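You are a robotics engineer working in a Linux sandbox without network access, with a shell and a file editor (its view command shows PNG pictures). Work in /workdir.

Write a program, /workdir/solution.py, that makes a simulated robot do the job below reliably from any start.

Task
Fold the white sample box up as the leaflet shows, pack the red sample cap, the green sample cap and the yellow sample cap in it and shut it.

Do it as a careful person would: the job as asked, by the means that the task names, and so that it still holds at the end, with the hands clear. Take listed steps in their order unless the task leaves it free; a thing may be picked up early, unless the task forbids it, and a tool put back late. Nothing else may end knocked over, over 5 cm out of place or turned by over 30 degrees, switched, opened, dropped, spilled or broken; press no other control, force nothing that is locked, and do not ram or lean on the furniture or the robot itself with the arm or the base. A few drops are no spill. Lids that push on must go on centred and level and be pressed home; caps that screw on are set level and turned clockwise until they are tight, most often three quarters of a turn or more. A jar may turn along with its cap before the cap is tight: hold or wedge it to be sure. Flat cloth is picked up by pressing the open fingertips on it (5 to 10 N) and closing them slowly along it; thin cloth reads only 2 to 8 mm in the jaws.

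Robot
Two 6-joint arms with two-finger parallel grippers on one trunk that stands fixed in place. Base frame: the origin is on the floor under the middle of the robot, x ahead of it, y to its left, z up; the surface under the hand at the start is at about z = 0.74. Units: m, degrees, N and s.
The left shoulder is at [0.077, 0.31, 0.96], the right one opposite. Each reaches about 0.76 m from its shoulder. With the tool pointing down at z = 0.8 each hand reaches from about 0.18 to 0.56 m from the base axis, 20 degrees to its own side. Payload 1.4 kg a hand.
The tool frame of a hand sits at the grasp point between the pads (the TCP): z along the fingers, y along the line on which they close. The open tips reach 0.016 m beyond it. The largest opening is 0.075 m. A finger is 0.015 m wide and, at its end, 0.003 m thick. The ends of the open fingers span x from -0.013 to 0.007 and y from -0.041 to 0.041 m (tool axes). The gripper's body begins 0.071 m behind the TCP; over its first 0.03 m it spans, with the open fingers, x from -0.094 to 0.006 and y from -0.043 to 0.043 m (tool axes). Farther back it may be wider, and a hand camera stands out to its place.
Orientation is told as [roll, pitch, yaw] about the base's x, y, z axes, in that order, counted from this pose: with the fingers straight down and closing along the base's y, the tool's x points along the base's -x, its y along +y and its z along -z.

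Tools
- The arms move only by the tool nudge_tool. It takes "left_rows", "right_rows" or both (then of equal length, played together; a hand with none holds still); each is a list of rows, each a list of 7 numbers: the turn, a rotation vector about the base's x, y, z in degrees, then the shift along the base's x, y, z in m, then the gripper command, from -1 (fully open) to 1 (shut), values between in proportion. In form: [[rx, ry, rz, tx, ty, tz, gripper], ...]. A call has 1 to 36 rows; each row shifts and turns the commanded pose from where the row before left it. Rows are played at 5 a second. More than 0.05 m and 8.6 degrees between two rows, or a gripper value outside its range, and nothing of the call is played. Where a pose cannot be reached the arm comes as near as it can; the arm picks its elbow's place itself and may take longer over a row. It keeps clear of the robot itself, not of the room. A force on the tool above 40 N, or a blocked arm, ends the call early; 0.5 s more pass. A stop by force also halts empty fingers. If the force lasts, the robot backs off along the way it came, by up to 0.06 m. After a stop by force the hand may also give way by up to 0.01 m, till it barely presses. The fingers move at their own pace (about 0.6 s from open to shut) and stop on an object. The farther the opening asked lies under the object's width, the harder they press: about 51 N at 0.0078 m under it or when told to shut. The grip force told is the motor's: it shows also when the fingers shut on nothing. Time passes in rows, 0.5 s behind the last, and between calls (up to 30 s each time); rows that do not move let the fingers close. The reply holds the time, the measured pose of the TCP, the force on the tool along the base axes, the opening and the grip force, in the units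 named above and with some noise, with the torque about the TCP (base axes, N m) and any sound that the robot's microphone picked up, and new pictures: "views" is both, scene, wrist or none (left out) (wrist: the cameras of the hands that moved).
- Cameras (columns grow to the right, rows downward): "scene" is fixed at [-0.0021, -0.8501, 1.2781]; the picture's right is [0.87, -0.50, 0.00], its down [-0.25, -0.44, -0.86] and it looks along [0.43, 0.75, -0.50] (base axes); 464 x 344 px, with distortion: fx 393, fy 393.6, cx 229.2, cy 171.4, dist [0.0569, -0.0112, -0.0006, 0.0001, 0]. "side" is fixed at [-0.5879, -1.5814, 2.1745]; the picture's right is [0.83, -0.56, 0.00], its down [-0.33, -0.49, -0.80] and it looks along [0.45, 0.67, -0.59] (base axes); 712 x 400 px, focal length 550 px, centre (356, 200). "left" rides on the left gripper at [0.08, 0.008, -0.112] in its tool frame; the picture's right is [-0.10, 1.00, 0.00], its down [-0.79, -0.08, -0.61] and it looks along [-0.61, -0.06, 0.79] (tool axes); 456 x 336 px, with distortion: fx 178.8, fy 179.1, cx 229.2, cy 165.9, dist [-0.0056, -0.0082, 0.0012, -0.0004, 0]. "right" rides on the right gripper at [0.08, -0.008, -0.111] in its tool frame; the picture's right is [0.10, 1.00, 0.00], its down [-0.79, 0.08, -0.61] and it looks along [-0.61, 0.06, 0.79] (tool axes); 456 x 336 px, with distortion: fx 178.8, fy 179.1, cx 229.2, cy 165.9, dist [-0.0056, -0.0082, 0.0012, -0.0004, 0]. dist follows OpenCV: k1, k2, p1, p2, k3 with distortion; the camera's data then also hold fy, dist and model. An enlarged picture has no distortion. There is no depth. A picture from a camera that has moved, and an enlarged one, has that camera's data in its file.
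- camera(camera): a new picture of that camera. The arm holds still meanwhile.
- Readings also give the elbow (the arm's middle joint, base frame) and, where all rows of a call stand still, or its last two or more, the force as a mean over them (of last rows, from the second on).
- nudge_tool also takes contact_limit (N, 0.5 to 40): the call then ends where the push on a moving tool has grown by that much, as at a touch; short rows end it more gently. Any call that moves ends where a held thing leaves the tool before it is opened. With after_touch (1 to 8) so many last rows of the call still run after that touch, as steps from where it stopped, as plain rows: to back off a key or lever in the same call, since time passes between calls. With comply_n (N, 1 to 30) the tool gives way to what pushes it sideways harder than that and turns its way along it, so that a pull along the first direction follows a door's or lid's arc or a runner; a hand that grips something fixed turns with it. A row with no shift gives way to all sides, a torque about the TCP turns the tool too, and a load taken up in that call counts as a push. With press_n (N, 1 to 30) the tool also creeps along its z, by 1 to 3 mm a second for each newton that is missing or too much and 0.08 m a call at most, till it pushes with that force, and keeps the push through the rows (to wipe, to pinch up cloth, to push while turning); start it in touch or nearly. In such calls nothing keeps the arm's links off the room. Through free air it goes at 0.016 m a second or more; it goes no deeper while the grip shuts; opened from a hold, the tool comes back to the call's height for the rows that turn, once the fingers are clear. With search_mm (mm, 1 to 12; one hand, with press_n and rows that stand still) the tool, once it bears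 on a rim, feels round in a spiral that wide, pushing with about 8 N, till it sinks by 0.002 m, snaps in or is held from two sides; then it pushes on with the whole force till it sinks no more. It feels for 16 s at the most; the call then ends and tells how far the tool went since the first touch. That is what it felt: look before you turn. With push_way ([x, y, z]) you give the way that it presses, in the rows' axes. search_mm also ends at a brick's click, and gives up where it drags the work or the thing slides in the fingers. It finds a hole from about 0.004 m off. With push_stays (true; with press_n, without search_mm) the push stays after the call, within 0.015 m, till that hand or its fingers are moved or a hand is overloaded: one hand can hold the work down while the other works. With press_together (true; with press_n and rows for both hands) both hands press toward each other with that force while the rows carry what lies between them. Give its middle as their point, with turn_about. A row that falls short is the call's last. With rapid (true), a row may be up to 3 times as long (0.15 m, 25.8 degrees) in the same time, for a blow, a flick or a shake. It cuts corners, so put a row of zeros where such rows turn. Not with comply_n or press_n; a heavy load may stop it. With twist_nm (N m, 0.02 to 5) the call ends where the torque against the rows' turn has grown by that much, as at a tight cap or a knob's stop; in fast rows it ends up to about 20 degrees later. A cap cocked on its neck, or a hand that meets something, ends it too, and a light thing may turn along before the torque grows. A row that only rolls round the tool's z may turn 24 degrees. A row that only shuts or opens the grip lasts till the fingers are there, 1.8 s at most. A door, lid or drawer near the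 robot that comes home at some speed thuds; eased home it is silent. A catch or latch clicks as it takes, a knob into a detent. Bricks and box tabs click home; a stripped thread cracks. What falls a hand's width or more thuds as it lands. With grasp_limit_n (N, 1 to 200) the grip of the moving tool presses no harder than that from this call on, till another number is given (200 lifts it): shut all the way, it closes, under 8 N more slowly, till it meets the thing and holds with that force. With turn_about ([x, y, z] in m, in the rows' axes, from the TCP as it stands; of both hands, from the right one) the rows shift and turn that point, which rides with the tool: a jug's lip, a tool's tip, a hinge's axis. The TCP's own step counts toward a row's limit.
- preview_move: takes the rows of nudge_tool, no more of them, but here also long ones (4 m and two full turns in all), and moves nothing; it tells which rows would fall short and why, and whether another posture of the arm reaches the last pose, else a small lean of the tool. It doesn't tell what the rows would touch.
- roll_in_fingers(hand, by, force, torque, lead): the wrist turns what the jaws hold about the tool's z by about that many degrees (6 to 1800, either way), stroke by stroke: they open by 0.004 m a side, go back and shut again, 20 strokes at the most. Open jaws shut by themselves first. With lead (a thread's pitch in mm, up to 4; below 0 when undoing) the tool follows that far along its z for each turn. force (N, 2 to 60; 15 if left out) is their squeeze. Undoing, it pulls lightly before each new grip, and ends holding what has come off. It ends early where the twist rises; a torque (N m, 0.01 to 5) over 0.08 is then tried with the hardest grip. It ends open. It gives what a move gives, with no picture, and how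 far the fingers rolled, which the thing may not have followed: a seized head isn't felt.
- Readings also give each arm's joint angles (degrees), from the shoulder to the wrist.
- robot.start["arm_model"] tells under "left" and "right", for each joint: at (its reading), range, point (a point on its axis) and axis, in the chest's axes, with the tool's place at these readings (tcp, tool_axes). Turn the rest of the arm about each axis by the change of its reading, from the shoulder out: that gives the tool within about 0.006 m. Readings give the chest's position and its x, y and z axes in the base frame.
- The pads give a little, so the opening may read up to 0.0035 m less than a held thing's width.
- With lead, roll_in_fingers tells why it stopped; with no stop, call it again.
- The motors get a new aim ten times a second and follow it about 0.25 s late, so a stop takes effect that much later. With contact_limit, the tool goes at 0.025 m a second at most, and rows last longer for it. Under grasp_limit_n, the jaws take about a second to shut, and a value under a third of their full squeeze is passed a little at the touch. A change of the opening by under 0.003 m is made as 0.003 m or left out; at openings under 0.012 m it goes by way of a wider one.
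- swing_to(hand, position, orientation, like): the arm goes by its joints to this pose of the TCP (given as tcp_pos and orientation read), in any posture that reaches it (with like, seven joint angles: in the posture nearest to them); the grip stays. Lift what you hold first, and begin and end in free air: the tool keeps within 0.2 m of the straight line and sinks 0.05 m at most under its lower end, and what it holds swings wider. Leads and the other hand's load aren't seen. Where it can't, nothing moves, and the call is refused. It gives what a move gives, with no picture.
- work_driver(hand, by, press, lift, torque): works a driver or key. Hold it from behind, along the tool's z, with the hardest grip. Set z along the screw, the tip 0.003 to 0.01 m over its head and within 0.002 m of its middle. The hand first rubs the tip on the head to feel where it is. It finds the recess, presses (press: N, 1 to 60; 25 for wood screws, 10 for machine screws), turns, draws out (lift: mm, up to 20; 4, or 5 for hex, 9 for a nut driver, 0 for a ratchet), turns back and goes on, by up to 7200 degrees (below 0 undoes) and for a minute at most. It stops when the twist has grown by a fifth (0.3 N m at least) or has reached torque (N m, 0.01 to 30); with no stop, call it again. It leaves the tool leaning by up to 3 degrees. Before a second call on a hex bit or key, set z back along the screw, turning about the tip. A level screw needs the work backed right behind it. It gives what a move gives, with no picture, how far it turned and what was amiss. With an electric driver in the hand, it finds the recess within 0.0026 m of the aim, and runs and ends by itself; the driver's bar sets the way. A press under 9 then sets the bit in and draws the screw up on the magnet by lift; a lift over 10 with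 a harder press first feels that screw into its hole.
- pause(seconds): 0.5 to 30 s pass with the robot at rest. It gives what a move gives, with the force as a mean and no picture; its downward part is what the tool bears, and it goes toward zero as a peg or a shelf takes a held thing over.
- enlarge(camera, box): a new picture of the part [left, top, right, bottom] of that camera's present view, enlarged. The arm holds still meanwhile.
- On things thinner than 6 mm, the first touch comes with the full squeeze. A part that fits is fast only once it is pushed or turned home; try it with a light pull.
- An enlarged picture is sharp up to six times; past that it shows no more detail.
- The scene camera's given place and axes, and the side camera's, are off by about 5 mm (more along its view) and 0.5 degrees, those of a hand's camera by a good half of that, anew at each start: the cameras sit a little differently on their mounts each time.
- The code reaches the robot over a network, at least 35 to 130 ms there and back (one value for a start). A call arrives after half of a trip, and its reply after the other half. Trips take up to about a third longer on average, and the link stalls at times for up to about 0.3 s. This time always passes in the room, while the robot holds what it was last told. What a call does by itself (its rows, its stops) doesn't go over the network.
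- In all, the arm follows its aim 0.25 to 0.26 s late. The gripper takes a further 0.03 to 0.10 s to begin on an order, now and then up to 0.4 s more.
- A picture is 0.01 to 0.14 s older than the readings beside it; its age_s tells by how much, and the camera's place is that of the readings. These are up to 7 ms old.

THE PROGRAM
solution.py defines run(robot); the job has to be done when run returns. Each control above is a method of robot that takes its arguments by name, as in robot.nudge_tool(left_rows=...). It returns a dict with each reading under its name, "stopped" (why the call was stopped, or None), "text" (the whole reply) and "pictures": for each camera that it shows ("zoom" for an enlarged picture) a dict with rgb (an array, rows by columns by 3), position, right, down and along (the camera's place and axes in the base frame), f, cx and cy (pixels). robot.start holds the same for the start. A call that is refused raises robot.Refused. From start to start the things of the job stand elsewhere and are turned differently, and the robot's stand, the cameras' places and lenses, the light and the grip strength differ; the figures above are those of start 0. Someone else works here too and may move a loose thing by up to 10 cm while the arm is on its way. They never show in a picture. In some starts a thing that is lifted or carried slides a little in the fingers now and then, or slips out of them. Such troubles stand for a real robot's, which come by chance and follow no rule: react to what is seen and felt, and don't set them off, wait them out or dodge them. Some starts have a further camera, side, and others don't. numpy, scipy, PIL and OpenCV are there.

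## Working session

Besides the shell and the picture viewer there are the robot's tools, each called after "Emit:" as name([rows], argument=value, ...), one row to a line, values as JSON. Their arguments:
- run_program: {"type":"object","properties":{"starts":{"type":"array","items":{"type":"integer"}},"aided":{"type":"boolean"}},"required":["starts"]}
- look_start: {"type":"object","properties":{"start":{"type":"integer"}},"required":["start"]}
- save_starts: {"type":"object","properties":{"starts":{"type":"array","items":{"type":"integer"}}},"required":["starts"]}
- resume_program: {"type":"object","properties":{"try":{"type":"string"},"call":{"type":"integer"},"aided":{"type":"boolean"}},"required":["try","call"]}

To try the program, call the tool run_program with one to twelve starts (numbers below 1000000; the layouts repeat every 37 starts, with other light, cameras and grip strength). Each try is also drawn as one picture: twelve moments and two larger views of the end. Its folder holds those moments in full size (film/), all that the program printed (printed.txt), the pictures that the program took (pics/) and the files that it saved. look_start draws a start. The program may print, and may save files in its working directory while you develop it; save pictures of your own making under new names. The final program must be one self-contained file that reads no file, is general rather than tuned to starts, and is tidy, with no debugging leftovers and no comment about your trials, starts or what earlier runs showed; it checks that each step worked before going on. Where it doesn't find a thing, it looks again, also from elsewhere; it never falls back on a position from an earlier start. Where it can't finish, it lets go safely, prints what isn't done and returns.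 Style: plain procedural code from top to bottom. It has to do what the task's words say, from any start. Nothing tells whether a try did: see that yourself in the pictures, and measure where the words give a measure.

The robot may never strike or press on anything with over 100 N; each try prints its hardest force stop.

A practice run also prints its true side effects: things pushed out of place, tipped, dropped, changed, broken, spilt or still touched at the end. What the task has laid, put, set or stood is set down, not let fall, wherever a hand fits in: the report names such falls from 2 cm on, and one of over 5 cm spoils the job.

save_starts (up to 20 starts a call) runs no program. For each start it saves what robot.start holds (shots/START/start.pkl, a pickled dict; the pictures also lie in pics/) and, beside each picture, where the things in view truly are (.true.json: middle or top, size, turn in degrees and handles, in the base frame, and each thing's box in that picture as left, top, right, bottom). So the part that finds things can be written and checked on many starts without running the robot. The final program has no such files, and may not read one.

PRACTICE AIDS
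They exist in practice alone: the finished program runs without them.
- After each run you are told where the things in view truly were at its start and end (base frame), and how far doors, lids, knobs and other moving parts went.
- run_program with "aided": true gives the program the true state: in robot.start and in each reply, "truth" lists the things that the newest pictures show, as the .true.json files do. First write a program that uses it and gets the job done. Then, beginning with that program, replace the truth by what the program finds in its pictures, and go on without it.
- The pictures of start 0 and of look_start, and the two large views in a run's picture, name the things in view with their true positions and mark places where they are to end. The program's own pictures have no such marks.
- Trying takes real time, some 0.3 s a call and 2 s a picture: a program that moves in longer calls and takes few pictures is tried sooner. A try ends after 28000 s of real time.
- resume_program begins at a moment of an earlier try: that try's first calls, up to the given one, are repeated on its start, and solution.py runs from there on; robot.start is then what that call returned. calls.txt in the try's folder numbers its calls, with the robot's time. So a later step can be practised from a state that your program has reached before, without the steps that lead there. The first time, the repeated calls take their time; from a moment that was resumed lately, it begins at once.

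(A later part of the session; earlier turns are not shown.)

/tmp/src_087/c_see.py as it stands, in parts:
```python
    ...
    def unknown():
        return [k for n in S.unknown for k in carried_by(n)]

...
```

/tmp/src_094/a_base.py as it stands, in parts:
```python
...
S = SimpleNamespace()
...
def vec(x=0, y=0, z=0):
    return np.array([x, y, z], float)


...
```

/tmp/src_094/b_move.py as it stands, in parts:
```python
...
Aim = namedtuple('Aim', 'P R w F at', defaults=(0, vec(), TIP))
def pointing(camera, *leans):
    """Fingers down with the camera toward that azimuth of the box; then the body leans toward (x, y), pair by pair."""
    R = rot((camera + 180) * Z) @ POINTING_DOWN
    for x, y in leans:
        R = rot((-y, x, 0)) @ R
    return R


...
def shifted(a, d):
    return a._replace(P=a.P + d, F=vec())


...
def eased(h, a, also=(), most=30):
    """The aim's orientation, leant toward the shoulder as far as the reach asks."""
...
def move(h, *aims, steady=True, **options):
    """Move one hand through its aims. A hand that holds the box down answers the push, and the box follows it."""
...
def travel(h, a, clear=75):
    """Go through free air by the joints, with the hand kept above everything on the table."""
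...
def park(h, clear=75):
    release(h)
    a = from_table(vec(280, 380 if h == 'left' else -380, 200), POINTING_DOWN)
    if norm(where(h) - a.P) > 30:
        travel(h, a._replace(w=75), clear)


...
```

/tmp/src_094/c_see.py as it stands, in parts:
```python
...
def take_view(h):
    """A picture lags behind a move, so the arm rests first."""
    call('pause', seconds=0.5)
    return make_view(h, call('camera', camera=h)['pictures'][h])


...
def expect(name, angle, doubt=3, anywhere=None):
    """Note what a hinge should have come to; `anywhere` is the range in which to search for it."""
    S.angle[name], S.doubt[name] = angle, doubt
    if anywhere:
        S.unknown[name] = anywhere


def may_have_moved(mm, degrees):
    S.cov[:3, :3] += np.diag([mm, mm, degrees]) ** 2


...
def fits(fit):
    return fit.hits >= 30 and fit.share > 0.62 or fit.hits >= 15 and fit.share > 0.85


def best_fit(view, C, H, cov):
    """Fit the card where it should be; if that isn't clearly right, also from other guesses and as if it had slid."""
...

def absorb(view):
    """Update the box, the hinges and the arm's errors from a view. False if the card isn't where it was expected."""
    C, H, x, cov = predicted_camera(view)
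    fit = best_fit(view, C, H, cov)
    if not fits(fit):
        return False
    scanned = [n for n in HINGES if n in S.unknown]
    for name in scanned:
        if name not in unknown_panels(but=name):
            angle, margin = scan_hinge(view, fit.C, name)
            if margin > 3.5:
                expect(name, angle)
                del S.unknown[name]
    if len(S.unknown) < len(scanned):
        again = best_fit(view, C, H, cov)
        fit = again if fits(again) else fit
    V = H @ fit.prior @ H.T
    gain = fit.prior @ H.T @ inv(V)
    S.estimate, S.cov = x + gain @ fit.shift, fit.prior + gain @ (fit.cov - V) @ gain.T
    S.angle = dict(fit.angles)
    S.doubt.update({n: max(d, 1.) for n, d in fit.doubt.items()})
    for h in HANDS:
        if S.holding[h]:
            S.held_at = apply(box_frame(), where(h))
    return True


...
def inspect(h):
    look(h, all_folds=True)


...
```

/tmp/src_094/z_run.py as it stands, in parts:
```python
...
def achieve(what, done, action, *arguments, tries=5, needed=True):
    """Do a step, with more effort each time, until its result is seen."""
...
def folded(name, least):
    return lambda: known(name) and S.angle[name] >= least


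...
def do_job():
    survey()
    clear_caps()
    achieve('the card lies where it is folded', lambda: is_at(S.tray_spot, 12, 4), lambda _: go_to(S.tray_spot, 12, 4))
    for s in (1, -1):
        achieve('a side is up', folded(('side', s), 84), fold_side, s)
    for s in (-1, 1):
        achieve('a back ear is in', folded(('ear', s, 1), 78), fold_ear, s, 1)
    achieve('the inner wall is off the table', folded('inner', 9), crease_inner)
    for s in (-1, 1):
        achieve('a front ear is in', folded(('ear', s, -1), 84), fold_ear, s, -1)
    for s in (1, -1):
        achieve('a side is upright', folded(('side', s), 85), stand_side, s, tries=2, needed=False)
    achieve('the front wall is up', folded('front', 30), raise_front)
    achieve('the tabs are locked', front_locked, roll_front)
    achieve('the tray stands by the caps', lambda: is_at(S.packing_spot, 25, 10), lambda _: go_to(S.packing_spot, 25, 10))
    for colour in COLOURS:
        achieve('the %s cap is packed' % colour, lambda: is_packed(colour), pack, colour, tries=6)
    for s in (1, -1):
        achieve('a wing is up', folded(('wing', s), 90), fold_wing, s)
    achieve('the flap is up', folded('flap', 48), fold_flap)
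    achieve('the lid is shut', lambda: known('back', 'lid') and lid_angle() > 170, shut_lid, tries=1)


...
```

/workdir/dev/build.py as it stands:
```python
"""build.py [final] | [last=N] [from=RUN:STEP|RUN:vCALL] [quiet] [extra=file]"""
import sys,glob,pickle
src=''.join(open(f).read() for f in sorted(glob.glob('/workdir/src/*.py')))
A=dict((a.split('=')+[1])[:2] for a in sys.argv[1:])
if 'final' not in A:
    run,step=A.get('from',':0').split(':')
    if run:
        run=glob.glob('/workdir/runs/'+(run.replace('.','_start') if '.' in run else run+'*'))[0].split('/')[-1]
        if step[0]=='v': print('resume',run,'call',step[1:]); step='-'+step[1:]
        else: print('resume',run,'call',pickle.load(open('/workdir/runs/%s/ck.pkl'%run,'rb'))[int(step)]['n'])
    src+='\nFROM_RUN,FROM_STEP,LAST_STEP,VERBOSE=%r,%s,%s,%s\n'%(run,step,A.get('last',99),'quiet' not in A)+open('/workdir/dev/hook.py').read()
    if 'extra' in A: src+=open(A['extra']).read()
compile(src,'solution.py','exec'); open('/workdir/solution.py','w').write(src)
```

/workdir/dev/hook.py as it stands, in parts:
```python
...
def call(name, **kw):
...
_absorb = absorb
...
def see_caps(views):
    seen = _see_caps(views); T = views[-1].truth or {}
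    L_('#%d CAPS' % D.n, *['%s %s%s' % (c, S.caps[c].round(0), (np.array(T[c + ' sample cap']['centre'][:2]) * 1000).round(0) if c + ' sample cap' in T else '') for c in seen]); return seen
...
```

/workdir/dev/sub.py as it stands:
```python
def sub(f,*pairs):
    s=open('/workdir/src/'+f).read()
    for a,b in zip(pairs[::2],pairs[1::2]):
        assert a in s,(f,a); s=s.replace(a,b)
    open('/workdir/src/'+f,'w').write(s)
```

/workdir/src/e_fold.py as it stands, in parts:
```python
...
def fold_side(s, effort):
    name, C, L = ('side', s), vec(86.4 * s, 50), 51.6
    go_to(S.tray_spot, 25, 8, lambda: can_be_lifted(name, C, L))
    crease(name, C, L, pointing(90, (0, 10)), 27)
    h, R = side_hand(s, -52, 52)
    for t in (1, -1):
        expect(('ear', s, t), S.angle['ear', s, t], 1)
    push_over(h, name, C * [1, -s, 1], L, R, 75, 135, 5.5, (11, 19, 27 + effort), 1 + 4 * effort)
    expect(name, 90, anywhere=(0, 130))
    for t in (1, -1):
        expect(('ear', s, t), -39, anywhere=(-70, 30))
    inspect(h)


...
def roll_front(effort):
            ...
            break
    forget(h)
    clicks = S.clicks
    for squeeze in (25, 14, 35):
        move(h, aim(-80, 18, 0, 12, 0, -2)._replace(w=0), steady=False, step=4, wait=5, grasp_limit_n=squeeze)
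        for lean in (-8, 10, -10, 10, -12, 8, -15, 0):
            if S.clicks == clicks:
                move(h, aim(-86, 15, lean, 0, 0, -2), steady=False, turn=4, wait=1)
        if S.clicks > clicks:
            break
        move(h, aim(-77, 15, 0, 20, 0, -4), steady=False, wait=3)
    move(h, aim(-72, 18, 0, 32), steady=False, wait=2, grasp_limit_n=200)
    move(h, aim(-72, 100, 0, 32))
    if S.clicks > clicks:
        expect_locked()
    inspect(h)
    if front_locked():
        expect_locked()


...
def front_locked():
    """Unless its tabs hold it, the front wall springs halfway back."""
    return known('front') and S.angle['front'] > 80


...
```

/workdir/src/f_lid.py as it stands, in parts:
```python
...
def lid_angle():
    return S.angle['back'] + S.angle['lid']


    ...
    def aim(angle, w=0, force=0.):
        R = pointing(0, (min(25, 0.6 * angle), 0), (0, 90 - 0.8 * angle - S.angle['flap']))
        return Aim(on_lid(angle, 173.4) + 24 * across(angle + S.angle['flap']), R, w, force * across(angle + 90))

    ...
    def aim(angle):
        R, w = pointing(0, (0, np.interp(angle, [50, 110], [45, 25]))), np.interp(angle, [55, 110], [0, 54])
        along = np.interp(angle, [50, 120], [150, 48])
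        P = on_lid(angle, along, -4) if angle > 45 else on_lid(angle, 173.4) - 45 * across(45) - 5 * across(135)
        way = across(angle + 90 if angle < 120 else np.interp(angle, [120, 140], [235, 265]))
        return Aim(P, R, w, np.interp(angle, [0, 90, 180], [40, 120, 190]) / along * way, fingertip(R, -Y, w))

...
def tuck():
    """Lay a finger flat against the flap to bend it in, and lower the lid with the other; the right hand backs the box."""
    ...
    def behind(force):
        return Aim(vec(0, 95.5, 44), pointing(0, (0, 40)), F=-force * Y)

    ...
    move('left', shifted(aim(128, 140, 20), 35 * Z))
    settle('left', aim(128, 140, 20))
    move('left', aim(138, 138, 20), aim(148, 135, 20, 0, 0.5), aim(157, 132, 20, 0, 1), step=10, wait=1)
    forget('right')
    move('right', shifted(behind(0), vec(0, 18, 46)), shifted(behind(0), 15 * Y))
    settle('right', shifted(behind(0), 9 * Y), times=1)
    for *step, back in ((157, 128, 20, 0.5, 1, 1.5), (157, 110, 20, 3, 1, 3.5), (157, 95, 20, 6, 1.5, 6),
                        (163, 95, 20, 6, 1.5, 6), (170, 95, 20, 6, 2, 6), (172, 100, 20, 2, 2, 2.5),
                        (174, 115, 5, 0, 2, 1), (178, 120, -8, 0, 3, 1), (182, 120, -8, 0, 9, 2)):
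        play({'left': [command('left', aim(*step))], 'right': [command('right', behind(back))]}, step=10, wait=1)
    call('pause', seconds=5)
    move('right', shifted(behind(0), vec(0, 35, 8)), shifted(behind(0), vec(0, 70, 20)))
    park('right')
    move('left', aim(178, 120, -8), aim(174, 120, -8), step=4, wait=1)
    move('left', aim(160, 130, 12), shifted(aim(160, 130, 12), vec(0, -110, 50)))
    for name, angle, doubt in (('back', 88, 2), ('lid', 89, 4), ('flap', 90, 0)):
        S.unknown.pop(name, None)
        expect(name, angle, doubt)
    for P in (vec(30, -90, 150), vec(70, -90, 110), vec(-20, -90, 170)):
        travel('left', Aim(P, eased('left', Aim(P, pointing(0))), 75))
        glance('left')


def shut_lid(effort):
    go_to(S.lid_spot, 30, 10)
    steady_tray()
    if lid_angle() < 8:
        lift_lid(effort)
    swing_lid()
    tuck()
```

View /workdir/pics/m.png

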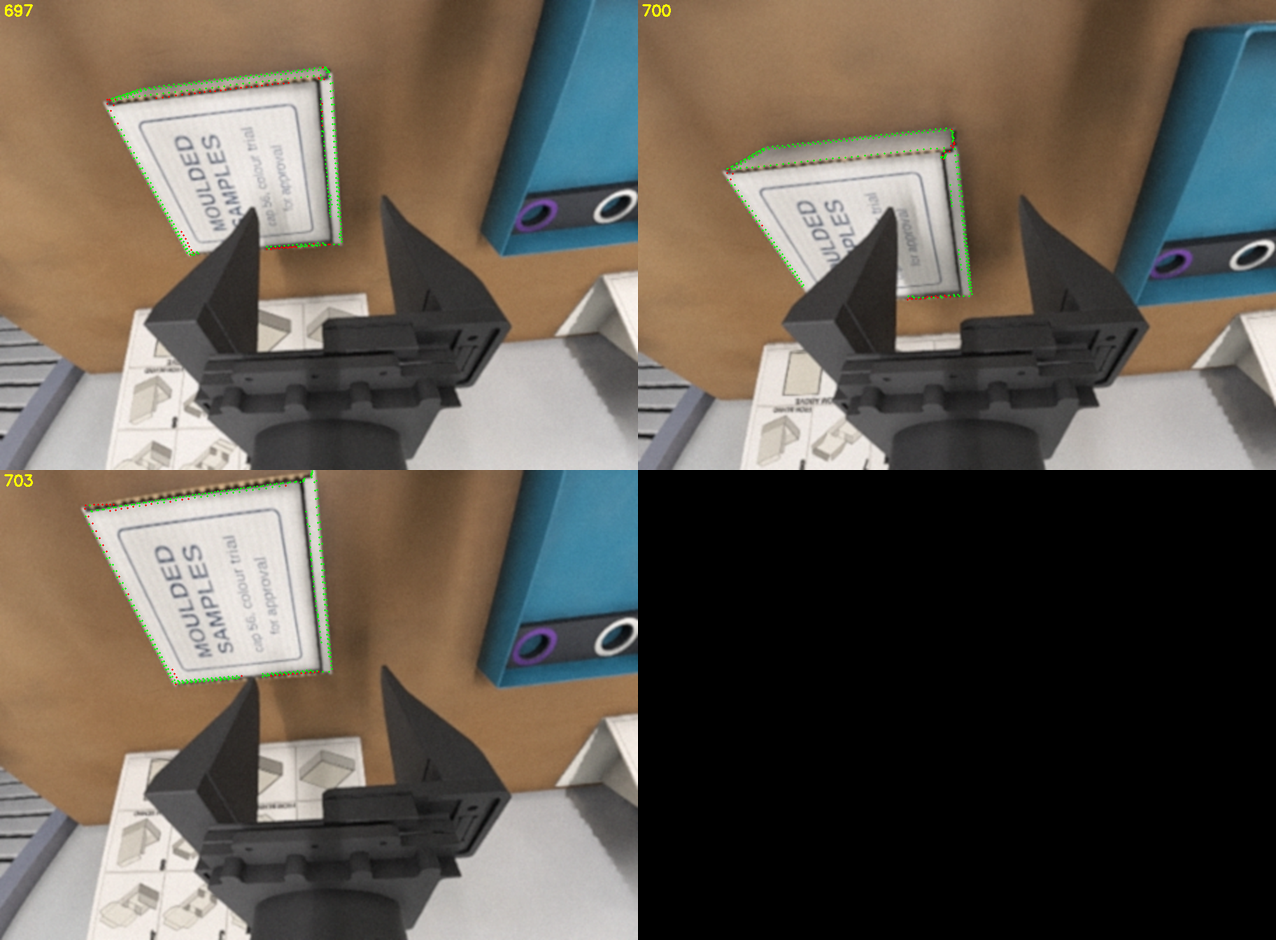

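```bash
cd /workdir; python3 - <<'E'
exec(open('/workdir/dev/sub.py').read())
s=open('/workdir/src/f_lid.py').read()
a=s.index("    call('pause', seconds=5)\n    move('right', shifted(behind(0), vec(0, 35, 8))"); b=s.index('def shut_lid')
s=s[:a]+'''    move('right', shifted(behind(0), vec(0, 35, 8)), shifted(behind(0), vec(0, 70, 20)))
    call('pause', seconds=4)
    move('left', aim(177, 120, -8), aim(173, 120, -8), step=4, wait=1)
    move('left', aim(160, 130, 12), shifted(aim(160, 130, 12), vec(0, -110, 50)))
    may_have_moved(10, 2)


def see_lid():
    """A shut box shows no cap and has the outline of one; a lid whose flap or wings stay outside springs open."""
    park('right')
    a = Aim(vec(15, -90, 165), pointing(0), 75)
    travel('left', a._replace(R=eased('left', a)))
    view = take_view('left')
    S.unknown.clear()
    for name, angle, doubt in (('back', 88, 2), ('lid', 90, 4), ('flap', 88, 0)):
        expect(name, angle, doubt)
    if see_caps([view]) or not absorb(view, 0.75):
        expect('back', 48, anywhere=(0, 100))
        expect('lid', 40, anywhere=(-10, 100))
        expect('flap', 55, 10)
        inspect('left')


'''+s[b:]
open('/workdir/src/f_lid.py','w').write(s)
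sub('f_lid.py',"(174, 115, 5, 0, 2, 1), (178, 120, -8, 0, 3, 1), (182, 120, -8, 0, 9, 2)):","(174, 115, 5, 0, 2, 0.5), (179, 120, -8, 0, 3, 0)):",
"    tuck()\n","    tuck()\n    see_lid()\n")
sub('c_see.py','''def absorb(view):''','''def absorb(view, least=0):''',"""    fit = best_fit(view, C, H, cov)
    if not fits(fit):
        return False""","""    fit = best_fit(view, C, H, cov)
    if not fits(fit) or fit.share < least:
        return False""")
sub('e_fold.py',"""    if S.clicks > clicks:
        expect_locked()
    inspect(h)
    if front_locked():
        expect_locked()


def expect_locked():
    for name, angle in (('front', 90), ('top', 81), ('inner', 98)):
        expect(name, angle, 2)
""","""    if S.clicks > clicks:
        expect_locked(2)
    inspect(h)


def expect_locked(doubt):
    for name, angle in (('front', 89.5), ('top', 82), ('inner', 97), (('side', 1), 90.5), (('side', -1), 90.5),
                        (('ear', 1, -1), 90), (('ear', -1, -1), 90)):
        expect(name, angle, doubt)
""","(11, 19, 27 + effort), 1 + 4 * effort)","(11, 19, 27 + effort), 2 + 4 * effort)")
sub('z_run.py',"""    achieve('the tabs are locked', front_locked, roll_front)
""","""    achieve('the tabs are locked', front_locked, roll_front)
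    expect_locked(0)
""","achieve('a side is up', folded(('side', s), 84), fold_side, s)","achieve('a side is up', folded(('side', s), 87.5), fold_side, s)",
"lid_angle() > 170, shut_lid, tries=1)","lid_angle() > 173, shut_lid, tries=4)")
s=open('/workdir/dev/hook.py').read()
s=s.replace("def absorb(view):\n    ok = _absorb(view);","def absorb(view, *a):\n    ok = _absorb(view, *a);")
open('/workdir/dev/hook.py','w').write(s)
E
W=140 dev/lg.sh 093.4 129 148 'fold_side|lag' | sed 's/fold_side\///'; grep -h "side turns" -o runs/093_start4/*.txt | head -2
```

```text
#130 SEE r push_over/look/glance ok 122/0.84 box 412,-127,179 (424,-128,178) rs=89 ls=25(13) rfe=-38 rbe=-39
 #131 push_over l [44 -58 -2] w0 F[1 -1 17] r [-107 53 42] w75 F[0 0 0]
 #132 push_over/settle l [45 -58 -2] w0 F[1 -1 15] r [-104 53 20] w75 F[1 0 0]
 lag r [1.1 -2.7 -3.4] aim [-140 50 12]
 #133 push_over/settle l [45 -58 -2] w0 F[2 -1 16] r [-105 50 17] w75 F[0 1 1]
 lag r [1.4 -0.2 -0.9] aim [-140 50 12]
 #134 push_over l [45 -58 -2] w0 F[1 -1 16] r [-97 49 10] w75 F[3 1 1]
 #135 push_over l [44 -59 -3] w0 F[5 0 20] r [-90 50 10] w75 F[-5 0 -1]
 #136 push_over l [46 -57 -3] w0 F[5 0 20] r [-73 55 32] w75 F[-6 2 -2]
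 #137 push_over/trace l [45 -58 -3] w0 F[4 -1 19] r [-69 54 37] w75 F[-7 2 0]
 lag r [7.1 -4.3 4.5] aim [-99 50 36]
 #138 push_over/trace l [45 -58 -3] w0 F[4 -1 19] r [-49 53 48] w75 F[-3 3 2]
 lag r [-3.3 -3.5 2.5] aim [-89 50 45]
 #139 push_over/trace l [45 -58 -3] w0 F[3 -1 19] r [-39 52 48] w75 F[-4 2 2]
 lag r [-2.5 -2.2 1.3] aim [-78 50 44]
 #140 push_over/trace l [45 -58 -3] w0 F[4 -2 19] r [-30 49 43] w75 F[-4 1 4]
 lag r [-0.8 1 2.7] aim [-68 50 40]
 #141 push_over/trace l [45 -57 -3] w0 F[3 -2 21] r [-24 49 40] w75 F[-5 0 3]
 lag r [2.4 1.8 -0.6] aim [-59 50 35]
 #142 push_over l [45 -57 -3] w0 F[1 0 19] r [-16 51 27] w75 F[-3 -1 7]
 #143 push_over l [45 -58 -3] w0 F[2 0 19] r [-14 52 20] w75 F[-3 -1 15]
 #144 push_over l [44 -58 -4] w0 F[4 0 19] r [-12 53 15] w75 F[-4 -1 23]
 #146 push_over l [47 -57 -2] w0 F[0 1 16] r [-70 51 95] w75 F[-2 0 0]
#148 SEE r inspect/look/glance ok 225/0.90 box 409,-127,177 (421,-130,176) rs=89 ls=85 rfe=-38 rbe=-39 lfe=1(-11) lbe=-11
```

```bash
cd /workdir; python3 dev/build.py quiet
```

```text
(no output)
```

Emit:
run_program(starts=[4,16,8,24,33,10], aided=true)

```text
start 4: the program ran to its end; ended at 1141 s after 703 calls; force stops 0; side effects: none; picture: runs/098_start4/film.png
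truly, at the start (base frame, m): white sample box middle [0.506, -0.145, 0.741], turned 178.0 degrees; red sample cap middle [0.403, 0.203, 0.753], turned 28.0 degrees; white sample box inside top [0.506, -0.147, 0.743], turned 178.0 degrees; green sample cap middle [0.742, 0.218, 0.753], turned -159.0 degrees; yellow sample cap middle [0.594, 0.281, 0.753], turned 117.0 degrees; white sample box right side middle [0.394, -0.142, 0.741], turned to 0.0 degrees (shut 90.0, open 0.0); white sample box right front ear middle [0.398, -0.025, 0.741], turned to -0.0 degrees (shut 90.0, open 0.0); purple paste jar middle [0.385, 0.395, 0.759], turned -90.0 degrees; white sample box right back ear middle [0.391, -0.259, 0.741], turned to 0.0 degrees (shut 90.0, open 0.0); white paste jar middle [0.385, 0.565, 0.759], turned -90.0 degrees; white sample box front wall middle [0.51, -0.028, 0.741], turned to -0.0 degrees (shut 90.0, open 0.0); white sample box wall top middle [0.51, 0.001, 0.741], turned to -0.0 degrees (shut 90.0, open 0.0); white sample box inner wall middle [0.511, 0.029, 0.741], turned to 0.0 degrees (shut 90.0, open 0.0); white sample box back wall middle [0.503, -0.263, 0.741], turned to -0.0 degrees (shut 90.0, open 0.0); white sample box right lid wing middle [0.398, -0.375, 0.741], turned to 0.0 degrees (shut 90.0, open 0.0); white sample box left side middle [0.619, -0.148, 0.741], turned to 0.0 degrees (shut 90.0, open 0.0)
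truly, at the end (base frame, m): white sample box middle [0.433, 0.038, 0.741], turned 173.0 degrees; red sample cap middle [0.428, -0.001, 0.756], turned -76.0 degrees; white sample box inside top [0.433, 0.036, 0.743], turned 173.0 degrees; green sample cap middle [0.467, 0.056, 0.756], turned -155.0 degrees; yellow sample cap middle [0.399, 0.066, 0.756], turned 89.0 degrees; white sample box wall top middle [0.443, 0.126, 0.793], turned to 81.0 degrees (shut 90.0, open 0.0); white sample box lid flap middle [0.442, 0.118, 0.769], turned to 86.7 degrees (shut 90.0, open 0.0); white sample box inner wall middle [0.443, 0.122, 0.768], turned to 98.1 degrees (shut 90.0, open 0.0); white sample box front wall middle [0.444, 0.129, 0.767], turned to 89.5 degrees (shut 90.0, open 0.0); white sample box lid middle [0.432, 0.031, 0.791], turned to 93.1 degrees (shut 90.0, open 0.0); white sample box right front ear middle [0.387, 0.133, 0.766], turned to 89.6 degrees (shut 90.0, open 0.0); white sample box left front ear middle [0.5, 0.119, 0.767], turned to 89.6 degrees (shut 90.0, open 0.0); white sample box right lid wing middle [0.354, 0.044, 0.772], turned to 100.6 degrees (shut 90.0, open 0.0); white sample box right side middle [0.347, 0.048, 0.767], turned to 91.3 degrees (shut 90.0, open 0.0); white sample box left lid wing middle [0.512, 0.025, 0.771], turned to 95.0 degrees (shut 90.0, open 0.0); white sample box left side middle [0.519, 0.028, 0.767], turned to 89.9 degrees (shut 90.0, open 0.0)
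truly, parts that move: white sample box right side turns from 90 (shut) to 0 (open) degrees: 0 at the start, 0 to 160.8 on the way, 91.3 at the end; white sample box right front ear turns from 90 (shut) to 0 (open) degrees: -0 at the start, -77.8 to 172 on the way, 89.6 at the end; white sample box right back ear turns from 90 (shut) to 0 (open) degrees: 0 at the start, -77.8 to 172 on the way, 91.1 at the end; white sample box front wall turns from 90 (shut) to 0 (open) degrees: -0 at the start, -0.5 to 90.7 on the way, 89.5 at the end; white sample box wall top turns from 90 (shut) to 0 (open) degrees: -0 at the start, -0 to 97.3 on the way, 81 at the end; white sample box inner wall turns from 90 (shut) to 0 (open) degrees: 0 at the start, -0.6 to 109.8 on the way, 98.1 at the end; white sample box back wall turns from 90 (shut) to 0 (open) degrees: -0 at the start, -4.6 to 90.6 on the way, 87.7 at the end; white sample box right lid wing turns from 90 (shut) to 0 (open) degrees: 0 at the start, -0.7 to 172 on the way, 100.6 at the end
16@409 x2
#504 Trouble before a wing is up: the left hand is held up
18@472 x2
The box is folded, packed and shut.
calls 703 clock 1141.3

start 16: the program ran to its end; ended at 861 s after 524 calls; force stops 0; side effects: none; picture: runs/098_start16/film.png
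truly, at the start (base frame, m): white sample box middle [0.478, -0.183, 0.741], turned 148.0 degrees; red sample cap middle [0.429, 0.175, 0.753], turned 64.0 degrees; white sample box inside top [0.477, -0.184, 0.743], turned 148.0 degrees; green sample cap middle [0.59, 0.108, 0.753], turned 26.0 degrees; yellow sample cap middle [0.749, 0.17, 0.753], turned -100.0 degrees; white paste jar middle [0.385, 0.465, 0.759], turned -90.0 degrees; white sample box right side middle [0.383, -0.123, 0.741], turned to 0.0 degrees (shut 90.0, open 0.0); white sample box right back ear middle [0.321, -0.222, 0.741], turned to 0.0 degrees (shut 90.0, open 0.0); white sample box right front ear middle [0.446, -0.024, 0.741], turned to -0.0 degrees (shut 90.0, open 0.0); white sample box back wall middle [0.415, -0.282, 0.741], turned to -0.0 degrees (shut 90.0, open 0.0); purple paste jar middle [0.385, 0.295, 0.759], turned -90.0 degrees; white sample box right lid wing middle [0.268, -0.325, 0.741], turned to 0.0 degrees (shut 90.0, open 0.0); white sample box front wall middle [0.541, -0.084, 0.741], turned to -0.0 degrees (shut 90.0, open 0.0); white sample box lid middle [0.356, -0.377, 0.741], turned to -0.0 degrees (shut 90.0, open 0.0); white sample box wall top middle [0.556, -0.059, 0.741], turned to -0.0 degrees (shut 90.0, open 0.0); teal box middle [0.57, 0.38, 0.767], turned -90.0 degrees
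truly, at the end (base frame, m): white sample box middle [0.402, -0.027, 0.741], turned 178.0 degrees; red sample cap middle [0.398, -0.069, 0.756], turned -14.0 degrees; white sample box inside top [0.402, -0.029, 0.743], turned 178.0 degrees; green sample cap middle [0.433, -0.006, 0.756], turned 67.0 degrees; yellow sample cap middle [0.765, 0.165, 0.753], turned -102.0 degrees; white sample box right front ear middle [0.348, 0.064, 0.766], turned to 89.6 degrees (shut 90.0, open 0.0); white sample box wall top middle [0.405, 0.062, 0.793], turned to 82.1 degrees (shut 90.0, open 0.0); white sample box front wall middle [0.405, 0.065, 0.767], turned to 89.5 degrees (shut 90.0, open 0.0); white sample box inner wall middle [0.405, 0.058, 0.768], turned to 97.0 degrees (shut 90.0, open 0.0); white sample box right side middle [0.316, -0.024, 0.767], turned to 91.3 degrees (shut 90.0, open 0.0); white sample box right lid wing middle [0.291, -0.256, 0.742], turned to -0.0 degrees (shut 90.0, open 0.0); white sample box lid flap middle [0.389, -0.363, 0.742], turned to 0.0 degrees (shut 90.0, open 0.0); purple paste jar middle [0.385, 0.295, 0.759], turned -90.0 degrees; white sample box left front ear middle [0.462, 0.059, 0.766], turned to 89.6 degrees (shut 90.0, open 0.0); white sample box lid middle [0.393, -0.256, 0.742], turned to -0.0 degrees (shut 90.0, open 0.0); white sample box right back ear middle [0.341, -0.112, 0.766], turned to 92.2 degrees (shut 90.0, open 0.0)
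truly, parts that move: white sample box right side turns from 90 (shut) to 0 (open) degrees: 0 at the start, -1.5 to 160.9 on the way, 91.3 at the end; white sample box right back ear turns from 90 (shut) to 0 (open) degrees: 0 at the start, -78.1 to 172 on the way, 92.2 at the end; white sample box right front ear turns from 90 (shut) to 0 (open) degrees: -0 at the start, -78.1 to 172 on the way, 89.6 at the end; white sample box back wall turns from 90 (shut) to 0 (open) degrees: -0 at the start, -2 to 2 on the way, 0 at the end; white sample box right lid wing turns from 90 (shut) to 0 (open) degrees: 0 at the start, 0 to 0 on the way, -0 at the end; white sample box front wall turns from 90 (shut) to 0 (open) degrees: -0 at the start, -0.1 to 90.7 on the way, 89.5 at the end; white sample box lid turns from 90 (shut) to 0 (open) degrees: -0 at the start, -0.1 to -0 on the way, -0 at the end; white sample box wall top turns from 90 (shut) to 0 (open) degrees: -0 at the start, -0.1 to 97 on the way, 82.1 at the end
#424 Trouble before the yellow cap is packed: the yellow cap is not in the jaws
#440 Trouble before the yellow cap is packed: the yellow cap is out of reach
#456 Trouble before the yellow cap is packed: the yellow cap is out of reach
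#472 Trouble before the yellow cap is packed: the yellow cap is out of reach
#488 Trouble before the yellow cap is packed: the yellow cap is out of reach
#504 Trouble before the yellow cap is packed: the yellow cap is out of reach
17@415 x6
#520 The job is not finished: could not see to it that the yellow cap is packed
calls 524 clock 860.8

start 8: the program ran to its end; ended at 1171 s after 732 calls; force stops 0; side effects: none; picture: runs/098_start8/film.png
truly, at the start (base frame, m): white sample box middle [0.467, -0.224, 0.741], turned 171.0 degrees; red sample cap middle [0.521, 0.021, 0.753], turned 100.0 degrees; white sample box inside top [0.467, -0.225, 0.743], turned 171.0 degrees; green sample cap middle [0.68, 0.039, 0.753], turned 168.0 degrees; yellow sample cap middle [0.361, 0.164, 0.753], turned -64.0 degrees; white paste jar middle [0.335, 0.415, 0.759], turned -90.0 degrees; white sample box right side middle [0.356, -0.206, 0.741], turned to 0.0 degrees (shut 90.0, open 0.0); white sample box right front ear middle [0.375, -0.09, 0.741], turned to -0.0 degrees (shut 90.0, open 0.0); white sample box right back ear middle [0.338, -0.321, 0.741], turned to 0.0 degrees (shut 90.0, open 0.0); purple paste jar middle [0.335, 0.245, 0.759], turned -90.0 degrees; white sample box front wall middle [0.485, -0.108, 0.741], turned to -0.0 degrees (shut 90.0, open 0.0); white sample box wall top middle [0.49, -0.079, 0.741], turned to -0.0 degrees (shut 90.0, open 0.0); white sample box back wall middle [0.449, -0.339, 0.741], turned to -0.0 degrees (shut 90.0, open 0.0); white sample box inner wall middle [0.494, -0.051, 0.741], turned to 0.0 degrees (shut 90.0, open 0.0); white sample box right lid wing middle [0.33, -0.437, 0.741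], turned to 0.0 degrees (shut 90.0, open 0.0); teal box middle [0.52, 0.33, 0.767], turned -90.0 degrees
truly, at the end (base frame, m): white sample box middle [0.403, -0.099, 0.742], turned -176.0 degrees; red sample cap middle [0.51, 0.166, 0.753], turned 54.0 degrees; white sample box inside top [0.403, -0.101, 0.743], turned -176.0 degrees; green sample cap middle [0.68, 0.039, 0.753], turned 168.0 degrees; yellow sample cap middle [0.361, 0.164, 0.753], turned -64.0 degrees; white sample box inner wall middle [0.396, -0.001, 0.796], turned to 68.8 degrees (shut 90.0, open 0.0); white sample box wall top middle [0.395, 0.023, 0.785], turned to 41.9 degrees (shut 90.0, open 0.0); white sample box front wall middle [0.396, 0.008, 0.762], turned to 52.2 degrees (shut 90.0, open 0.0); white sample box right front ear middle [0.341, -0.014, 0.766], turned to 89.4 degrees (shut 90.0, open 0.0); white sample box left front ear middle [0.454, -0.007, 0.766], turned to 89.3 degrees (shut 90.0, open 0.0); white sample box right back ear middle [0.351, -0.19, 0.766], turned to 92.2 degrees (shut 90.0, open 0.0); white sample box left back ear middle [0.466, -0.186, 0.766], turned to 84.2 degrees (shut 90.0, open 0.0); white sample box left side middle [0.488, -0.094, 0.767], turned to 91.3 degrees (shut 90.0, open 0.0); white sample box right side middle [0.317, -0.105, 0.767], turned to 91.4 degrees (shut 90.0, open 0.0); white sample box back wall middle [0.41, -0.216, 0.742], turned to 0.0 degrees (shut 90.0, open 0.0); white sample box lid middle [0.417, -0.328, 0.742], turned to -0.0 degrees (shut 90.0, open 0.0)
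truly, parts that move: white sample box right side turns from 90 (shut) to 0 (open) degrees: 0 at the start, 0 to 161.3 on the way, 91.4 at the end; white sample box right front ear turns from 90 (shut) to 0 (open) degrees: -0 at the start, -78.9 to 172 on the way, 89.4 at the end; white sample box right back ear turns from 90 (shut) to 0 (open) degrees: 0 at the start, -78.9 to 172 on the way, 92.2 at the end; white sample box front wall turns from 90 (shut) to 0 (open) degrees: -0 at the start, -0.2 to 90.7 on the way, 52.2 at the end; white sample box wall top turns from 90 (shut) to 0 (open) degrees: -0 at the start, -0.1 to 77 on the way, 41.9 at the end; white sample box back wall turns from 90 (shut) to 0 (open) degrees: -0 at the start, -1.3 to 6.9 on the way, 0 at the end; white sample box inner wall turns from 90 (shut) to 0 (open) degrees: 0 at the start, -0.4 to 115.9 on the way, 68.8 at the end; white sample box right lid wing turns from 90 (shut) to 0 (open) degrees: 0 at the start, 0 to 0.1 on the way, 0.1 at the end
#253 Trouble before the inner wall is off the table: a panel does not come up
#322 Trouble before the inner wall is off the table: a panel does not come up
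7@199 x3
13@450 x5
#728 The job is not finished: could not see to it that the tabs are locked
calls 732 clock 1171.4

start 24: the program ran to its end; ended at 1256 s after 791 calls; force stops 0; side effects: none; picture: runs/098_start24/film.png
truly, at the start (base frame, m): white sample box middle [0.524, -0.148, 0.741], turned 176.0 degrees; red sample cap middle [0.371, 0.122, 0.753], turned -44.0 degrees; white sample box inside top [0.524, -0.15, 0.743], turned 176.0 degrees; green sample cap middle [0.516, 0.146, 0.753], turned -12.0 degrees; yellow sample cap middle [0.677, 0.097, 0.753], turned 18.0 degrees; white sample box right side middle [0.412, -0.141, 0.741], turned to 0.0 degrees (shut 90.0, open 0.0); white sample box right back ear middle [0.404, -0.257, 0.741], turned to 0.0 degrees (shut 90.0, open 0.0); white sample box back wall middle [0.516, -0.265, 0.741], turned to -0.0 degrees (shut 90.0, open 0.0); purple paste jar middle [0.335, 0.345, 0.759], turned -90.0 degrees; white sample box right front ear middle [0.42, -0.024, 0.741], turned to -0.0 degrees (shut 90.0, open 0.0); white sample box right lid wing middle [0.407, -0.374, 0.741], turned to 0.0 degrees (shut 90.0, open 0.0); white sample box lid middle [0.509, -0.377, 0.741], turned to 0.0 degrees (shut 90.0, open 0.0); white sample box front wall middle [0.532, -0.031, 0.741], turned to -0.0 degrees (shut 90.0, open 0.0); white sample box inner wall middle [0.536, 0.026, 0.741], turned to 0.0 degrees (shut 90.0, open 0.0); white sample box wall top middle [0.534, -0.002, 0.741], turned to -0.0 degrees (shut 90.0, open 0.0); white sample box left side middle [0.636, -0.156, 0.741], turned to 0.0 degrees (shut 90.0, open 0.0)
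truly, at the end (base frame, m): white sample box middle [0.376, 0.091, 0.741], turned -178.0 degrees; red sample cap middle [0.38, 0.032, 0.756], turned -105.0 degrees; white sample box inside top [0.376, 0.089, 0.743], turned -178.0 degrees; green sample cap middle [0.416, 0.094, 0.756], turned 16.0 degrees; yellow sample cap middle [0.34, 0.084, 0.756], turned 18.0 degrees; white sample box wall top middle [0.373, 0.18, 0.793], turned to 88.4 degrees (shut 90.0, open 0.0); white sample box right front ear middle [0.316, 0.178, 0.766], turned to 89.6 degrees (shut 90.0, open 0.0); white sample box lid flap middle [0.378, 0.02, 0.959], turned to 58.9 degrees (shut 90.0, open 0.0); white sample box right lid wing middle [0.298, 0.001, 0.866], turned to 94.5 degrees (shut 90.0, open 0.0); white sample box right side middle [0.29, 0.088, 0.767], turned to 91.4 degrees (shut 90.0, open 0.0); white sample box front wall middle [0.373, 0.183, 0.767], turned to 89.5 degrees (shut 90.0, open 0.0); white sample box inner wall middle [0.373, 0.176, 0.768], turned to 90.8 degrees (shut 90.0, open 0.0); white sample box lid middle [0.379, -0.016, 0.867], turned to 49.1 degrees (shut 90.0, open 0.0); white sample box left front ear middle [0.43, 0.181, 0.767], turned to 89.6 degrees (shut 90.0, open 0.0); purple paste jar middle [0.335, 0.345, 0.759], turned -90.0 degrees; white sample box right back ear middle [0.321, 0.003, 0.766], turned to 93.9 degrees (shut 90.0, open 0.0)
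truly, parts that move: white sample box right side turns from 90 (shut) to 0 (open) degrees: 0 at the start, 0 to 161.1 on the way, 91.4 at the end; white sample box right back ear turns from 90 (shut) to 0 (open) degrees: 0 at the start, -78.6 to 172 on the way, 93.9 at the end; white sample box back wall turns from 90 (shut) to 0 (open) degrees: -0 at the start, -4.5 to 90.6 on the way, 51.5 at the end; white sample box right front ear turns from 90 (shut) to 0 (open) degrees: -0 at the start, -78.6 to 172 on the way, 89.6 at the end; white sample box right lid wing turns from 90 (shut) to 0 (open) degrees: 0 at the start, 0 to 171.5 on the way, 94.5 at the end; white sample box lid turns from 90 (shut) to 0 (open) degrees: 0 at the start, -8 to 86.6 on the way, 49.1 at the end; white sample box front wall turns from 90 (shut) to 0 (open) degrees: -0 at the start, -0.1 to 90.7 on the way, 89.5 at the end; white sample box inner wall turns from 90 (shut) to 0 (open) degrees: 0 at the start, -0.1 to 110.3 on the way, 90.8 at the end
1@12 x2
17@417 x2
#673 Trouble before the lid is shut: the right hand is held up
#722 Trouble before the lid is shut: the right hand is held up
#771 Trouble before the lid is shut: the right hand is held up
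21@594 x4
#787 The job is not finished: could not see to it that the lid is shut
calls 791 clock 1256.0

start 33: the program ran to its end; ended at 1169 s after 718 calls; force stops 0; side effects: none; picture: runs/098_start33/film.png
truly, at the start (base frame, m): white sample box middle [0.501, -0.213, 0.741], turned 156.0 degrees; red sample cap middle [0.474, 0.054, 0.753], turned 105.0 degrees; white sample box inside top [0.5, -0.215, 0.743], turned 156.0 degrees; green sample cap middle [0.395, 0.148, 0.753], turned 138.0 degrees; yellow sample cap middle [0.655, 0.039, 0.753], turned -31.0 degrees; white sample box right back ear middle [0.351, -0.273, 0.741], turned to 0.0 degrees (shut 90.0, open 0.0); white sample box right side middle [0.399, -0.167, 0.741], turned to 0.0 degrees (shut 90.0, open 0.0); white sample box back wall middle [0.453, -0.32, 0.741], turned to -0.0 degrees (shut 90.0, open 0.0); white sample box right lid wing middle [0.312, -0.383, 0.741], turned to 0.0 degrees (shut 90.0, open 0.0); purple paste jar middle [0.335, 0.245, 0.759], turned -90.0 degrees; white sample box lid middle [0.406, -0.422, 0.741], turned to 0.0 degrees (shut 90.0, open 0.0); white sample box right front ear middle [0.447, -0.06, 0.741], turned to -0.0 degrees (shut 90.0, open 0.0); white sample box left back ear middle [0.555, -0.366, 0.741], turned to 0.0 degrees (shut 90.0, open 0.0); white sample box left side middle [0.603, -0.259, 0.741], turned to 0.0 degrees (shut 90.0, open 0.0); white sample box front wall middle [0.549, -0.106, 0.741], turned to -0.0 degrees (shut 90.0, open 0.0); white sample box left lid wing middle [0.498, -0.467, 0.741], turned to 0.0 degrees (shut 90.0, open 0.0)
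truly, at the end (base frame, m): white sample box middle [0.375, 0.04, 0.741], turned 178.0 degrees; red sample cap middle [0.37, -0.002, 0.756], turned 113.0 degrees; white sample box inside top [0.375, 0.038, 0.743], turned 178.0 degrees; green sample cap middle [0.41, 0.061, 0.756], turned -111.0 degrees; yellow sample cap middle [0.341, 0.061, 0.756], turned 38.0 degrees; white sample box wall top middle [0.378, 0.128, 0.793], turned to 82.0 degrees (shut 90.0, open 0.0); white sample box lid flap middle [0.378, 0.12, 0.77], turned to 86.8 degrees (shut 90.0, open 0.0); white sample box inner wall middle [0.378, 0.125, 0.768], turned to 97.2 degrees (shut 90.0, open 0.0); white sample box front wall middle [0.378, 0.132, 0.767], turned to 89.5 degrees (shut 90.0, open 0.0); white sample box lid middle [0.375, 0.033, 0.792], turned to 93.0 degrees (shut 90.0, open 0.0); white sample box right front ear middle [0.321, 0.13, 0.766], turned to 89.6 degrees (shut 90.0, open 0.0); white sample box left front ear middle [0.435, 0.127, 0.766], turned to 89.6 degrees (shut 90.0, open 0.0); white sample box right lid wing middle [0.295, 0.038, 0.772], turned to 95.0 degrees (shut 90.0, open 0.0); white sample box right side middle [0.289, 0.043, 0.767], turned to 91.3 degrees (shut 90.0, open 0.0); white sample box left lid wing middle [0.454, 0.034, 0.772], turned to 100.5 degrees (shut 90.0, open 0.0); white sample box left side middle [0.461, 0.037, 0.767], turned to 91.4 degrees (shut 90.0, open 0.0)
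truly, parts that move: white sample box right back ear turns from 90 (shut) to 0 (open) degrees: 0 at the start, -77.9 to 172 on the way, 90.5 at the end; white sample box right side turns from 90 (shut) to 0 (open) degrees: 0 at the start, 0 to 160.9 on the way, 91.3 at the end; white sample box back wall turns from 90 (shut) to 0 (open) degrees: -0 at the start, -2.4 to 90.6 on the way, 87.6 at the end; white sample box right lid wing turns from 90 (shut) to 0 (open) degrees: 0 at the start, 0 to 172 on the way, 95 at the end; white sample box lid turns from 90 (shut) to 0 (open) degrees: 0 at the start, -5.2 to 93 on the way, 93 at the end; white sample box right front ear turns from 90 (shut) to 0 (open) degrees: -0 at the start, -78 to 172 on the way, 89.6 at the end; white sample box left back ear turns from 90 (shut) to 0 (open) degrees: 0 at the start, -78 to 163.6 on the way, 89.5 at the end; white sample box left side turns from 90 (shut) to 0 (open) degrees: 0 at the start, 0 to 160.8 on the way, 91.4 at the end
1@12 x2
#160 Trouble before a side is up: stopped in row 10 (right hand): the arm was blocked (hand on something outside); the commanded pose i
4@136 x2
17@468 x2
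#574 Trouble before a wing is up: stopped in row 10 (right hand): the arm was blocked (hand on something outside); the commanded pose i
19@550 x2
The box is folded, packed and shut.
calls 718 clock 1168.8

start 10: the program ran to its end; ended at 1186 s after 732 calls; force stops 0; side effects: none; picture: runs/098_start10/film.png
truly, at the start (base frame, m): white sample box middle [0.423, -0.248, 0.741], turned 152.0 degrees; red sample cap middle [0.329, 0.058, 0.753], turned 109.0 degrees; white sample box inside top [0.422, -0.249, 0.743], turned 152.0 degrees; green sample cap middle [0.379, 0.154, 0.753], turned 171.0 degrees; yellow sample cap middle [0.273, 0.165, 0.753], turned -21.0 degrees; white sample box right side middle [0.324, -0.195, 0.741], turned to 0.0 degrees (shut 90.0, open 0.0); white sample box right back ear middle [0.269, -0.298, 0.741], turned to 0.0 degrees (shut 90.0, open 0.0); white sample box right front ear middle [0.38, -0.091, 0.741], turned to -0.0 degrees (shut 90.0, open 0.0); purple paste jar middle [0.285, 0.245, 0.759], turned -90.0 degrees; white sample box back wall middle [0.368, -0.351, 0.741], turned to -0.0 degrees (shut 90.0, open 0.0); white sample box front wall middle [0.479, -0.144, 0.741], turned to -0.0 degrees (shut 90.0, open 0.0); white sample box wall top middle [0.492, -0.119, 0.741], turned to -0.0 degrees (shut 90.0, open 0.0); white sample box right lid wing middle [0.223, -0.405, 0.741], turned to 0.0 degrees (shut 90.0, open 0.0); white sample box inner wall middle [0.506, -0.094, 0.741], turned to 0.0 degrees (shut 90.0, open 0.0); white sample box left side middle [0.522, -0.301, 0.741], turned to 0.0 degrees (shut 90.0, open 0.0); white sample box lid middle [0.315, -0.45, 0.741],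 turned to 0.0 degrees (shut 90.0, open 0.0)
truly, at the end (base frame, m): white sample box middle [0.402, 0.036, 0.741], turned 178.0 degrees; red sample cap middle [0.399, -0.01, 0.756], turned -9.0 degrees; white sample box inside top [0.402, 0.034, 0.743], turned 178.0 degrees; green sample cap middle [0.437, 0.054, 0.756], turned -116.0 degrees; yellow sample cap middle [0.369, 0.056, 0.756], turned 15.0 degrees; white sample box wall top middle [0.406, 0.124, 0.793], turned to 82.0 degrees (shut 90.0, open 0.0); white sample box lid flap middle [0.406, 0.116, 0.771], turned to 87.1 degrees (shut 90.0, open 0.0); white sample box inner wall middle [0.406, 0.12, 0.768], turned to 97.1 degrees (shut 90.0, open 0.0); white sample box front wall middle [0.406, 0.127, 0.767], turned to 89.5 degrees (shut 90.0, open 0.0); white sample box lid middle [0.402, 0.029, 0.792], turned to 92.6 degrees (shut 90.0, open 0.0); white sample box right front ear middle [0.35, 0.126, 0.766], turned to 89.6 degrees (shut 90.0, open 0.0); white sample box left front ear middle [0.463, 0.121, 0.767], turned to 89.6 degrees (shut 90.0, open 0.0); white sample box right lid wing middle [0.322, 0.035, 0.772], turned to 94.4 degrees (shut 90.0, open 0.0); white sample box right side middle [0.316, 0.039, 0.767], turned to 91.2 degrees (shut 90.0, open 0.0); white sample box left lid wing middle [0.482, 0.028, 0.772], turned to 95.3 degrees (shut 90.0, open 0.0); white sample box left side middle [0.489, 0.032, 0.767], turned to 90.6 degrees (shut 90.0, open 0.0)
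truly, parts that move: white sample box right side turns from 90 (shut) to 0 (open) degrees: 0 at the start, 0 to 160.6 on the way, 91.2 at the end; white sample box right back ear turns from 90 (shut) to 0 (open) degrees: 0 at the start, -76.8 to 172 on the way, 89.6 at the end; white sample box right front ear turns from 90 (shut) to 0 (open) degrees: -0 at the start, -76.8 to 172 on the way, 89.6 at the end; white sample box back wall turns from 90 (shut) to 0 (open) degrees: -0 at the start, -2 to 90.6 on the way, 87.6 at the end; white sample box front wall turns from 90 (shut) to 0 (open) degrees: -0 at the start, -0.1 to 90.7 on the way, 89.5 at the end; white sample box wall top turns from 90 (shut) to 0 (open) degrees: -0 at the start, -0 to 98.5 on the way, 82 at the end; white sample box right lid wing turns from 90 (shut) to 0 (open) degrees: 0 at the start, 0 to 172 on the way, 94.4 at the end; white sample box inner wall turns from 90 (shut) to 0 (open) degrees: 0 at the start, -0.8 to 109.5 on the way, 97.1 at the end
The box is folded, packed and shut.
calls 732 clock 1186.2
```

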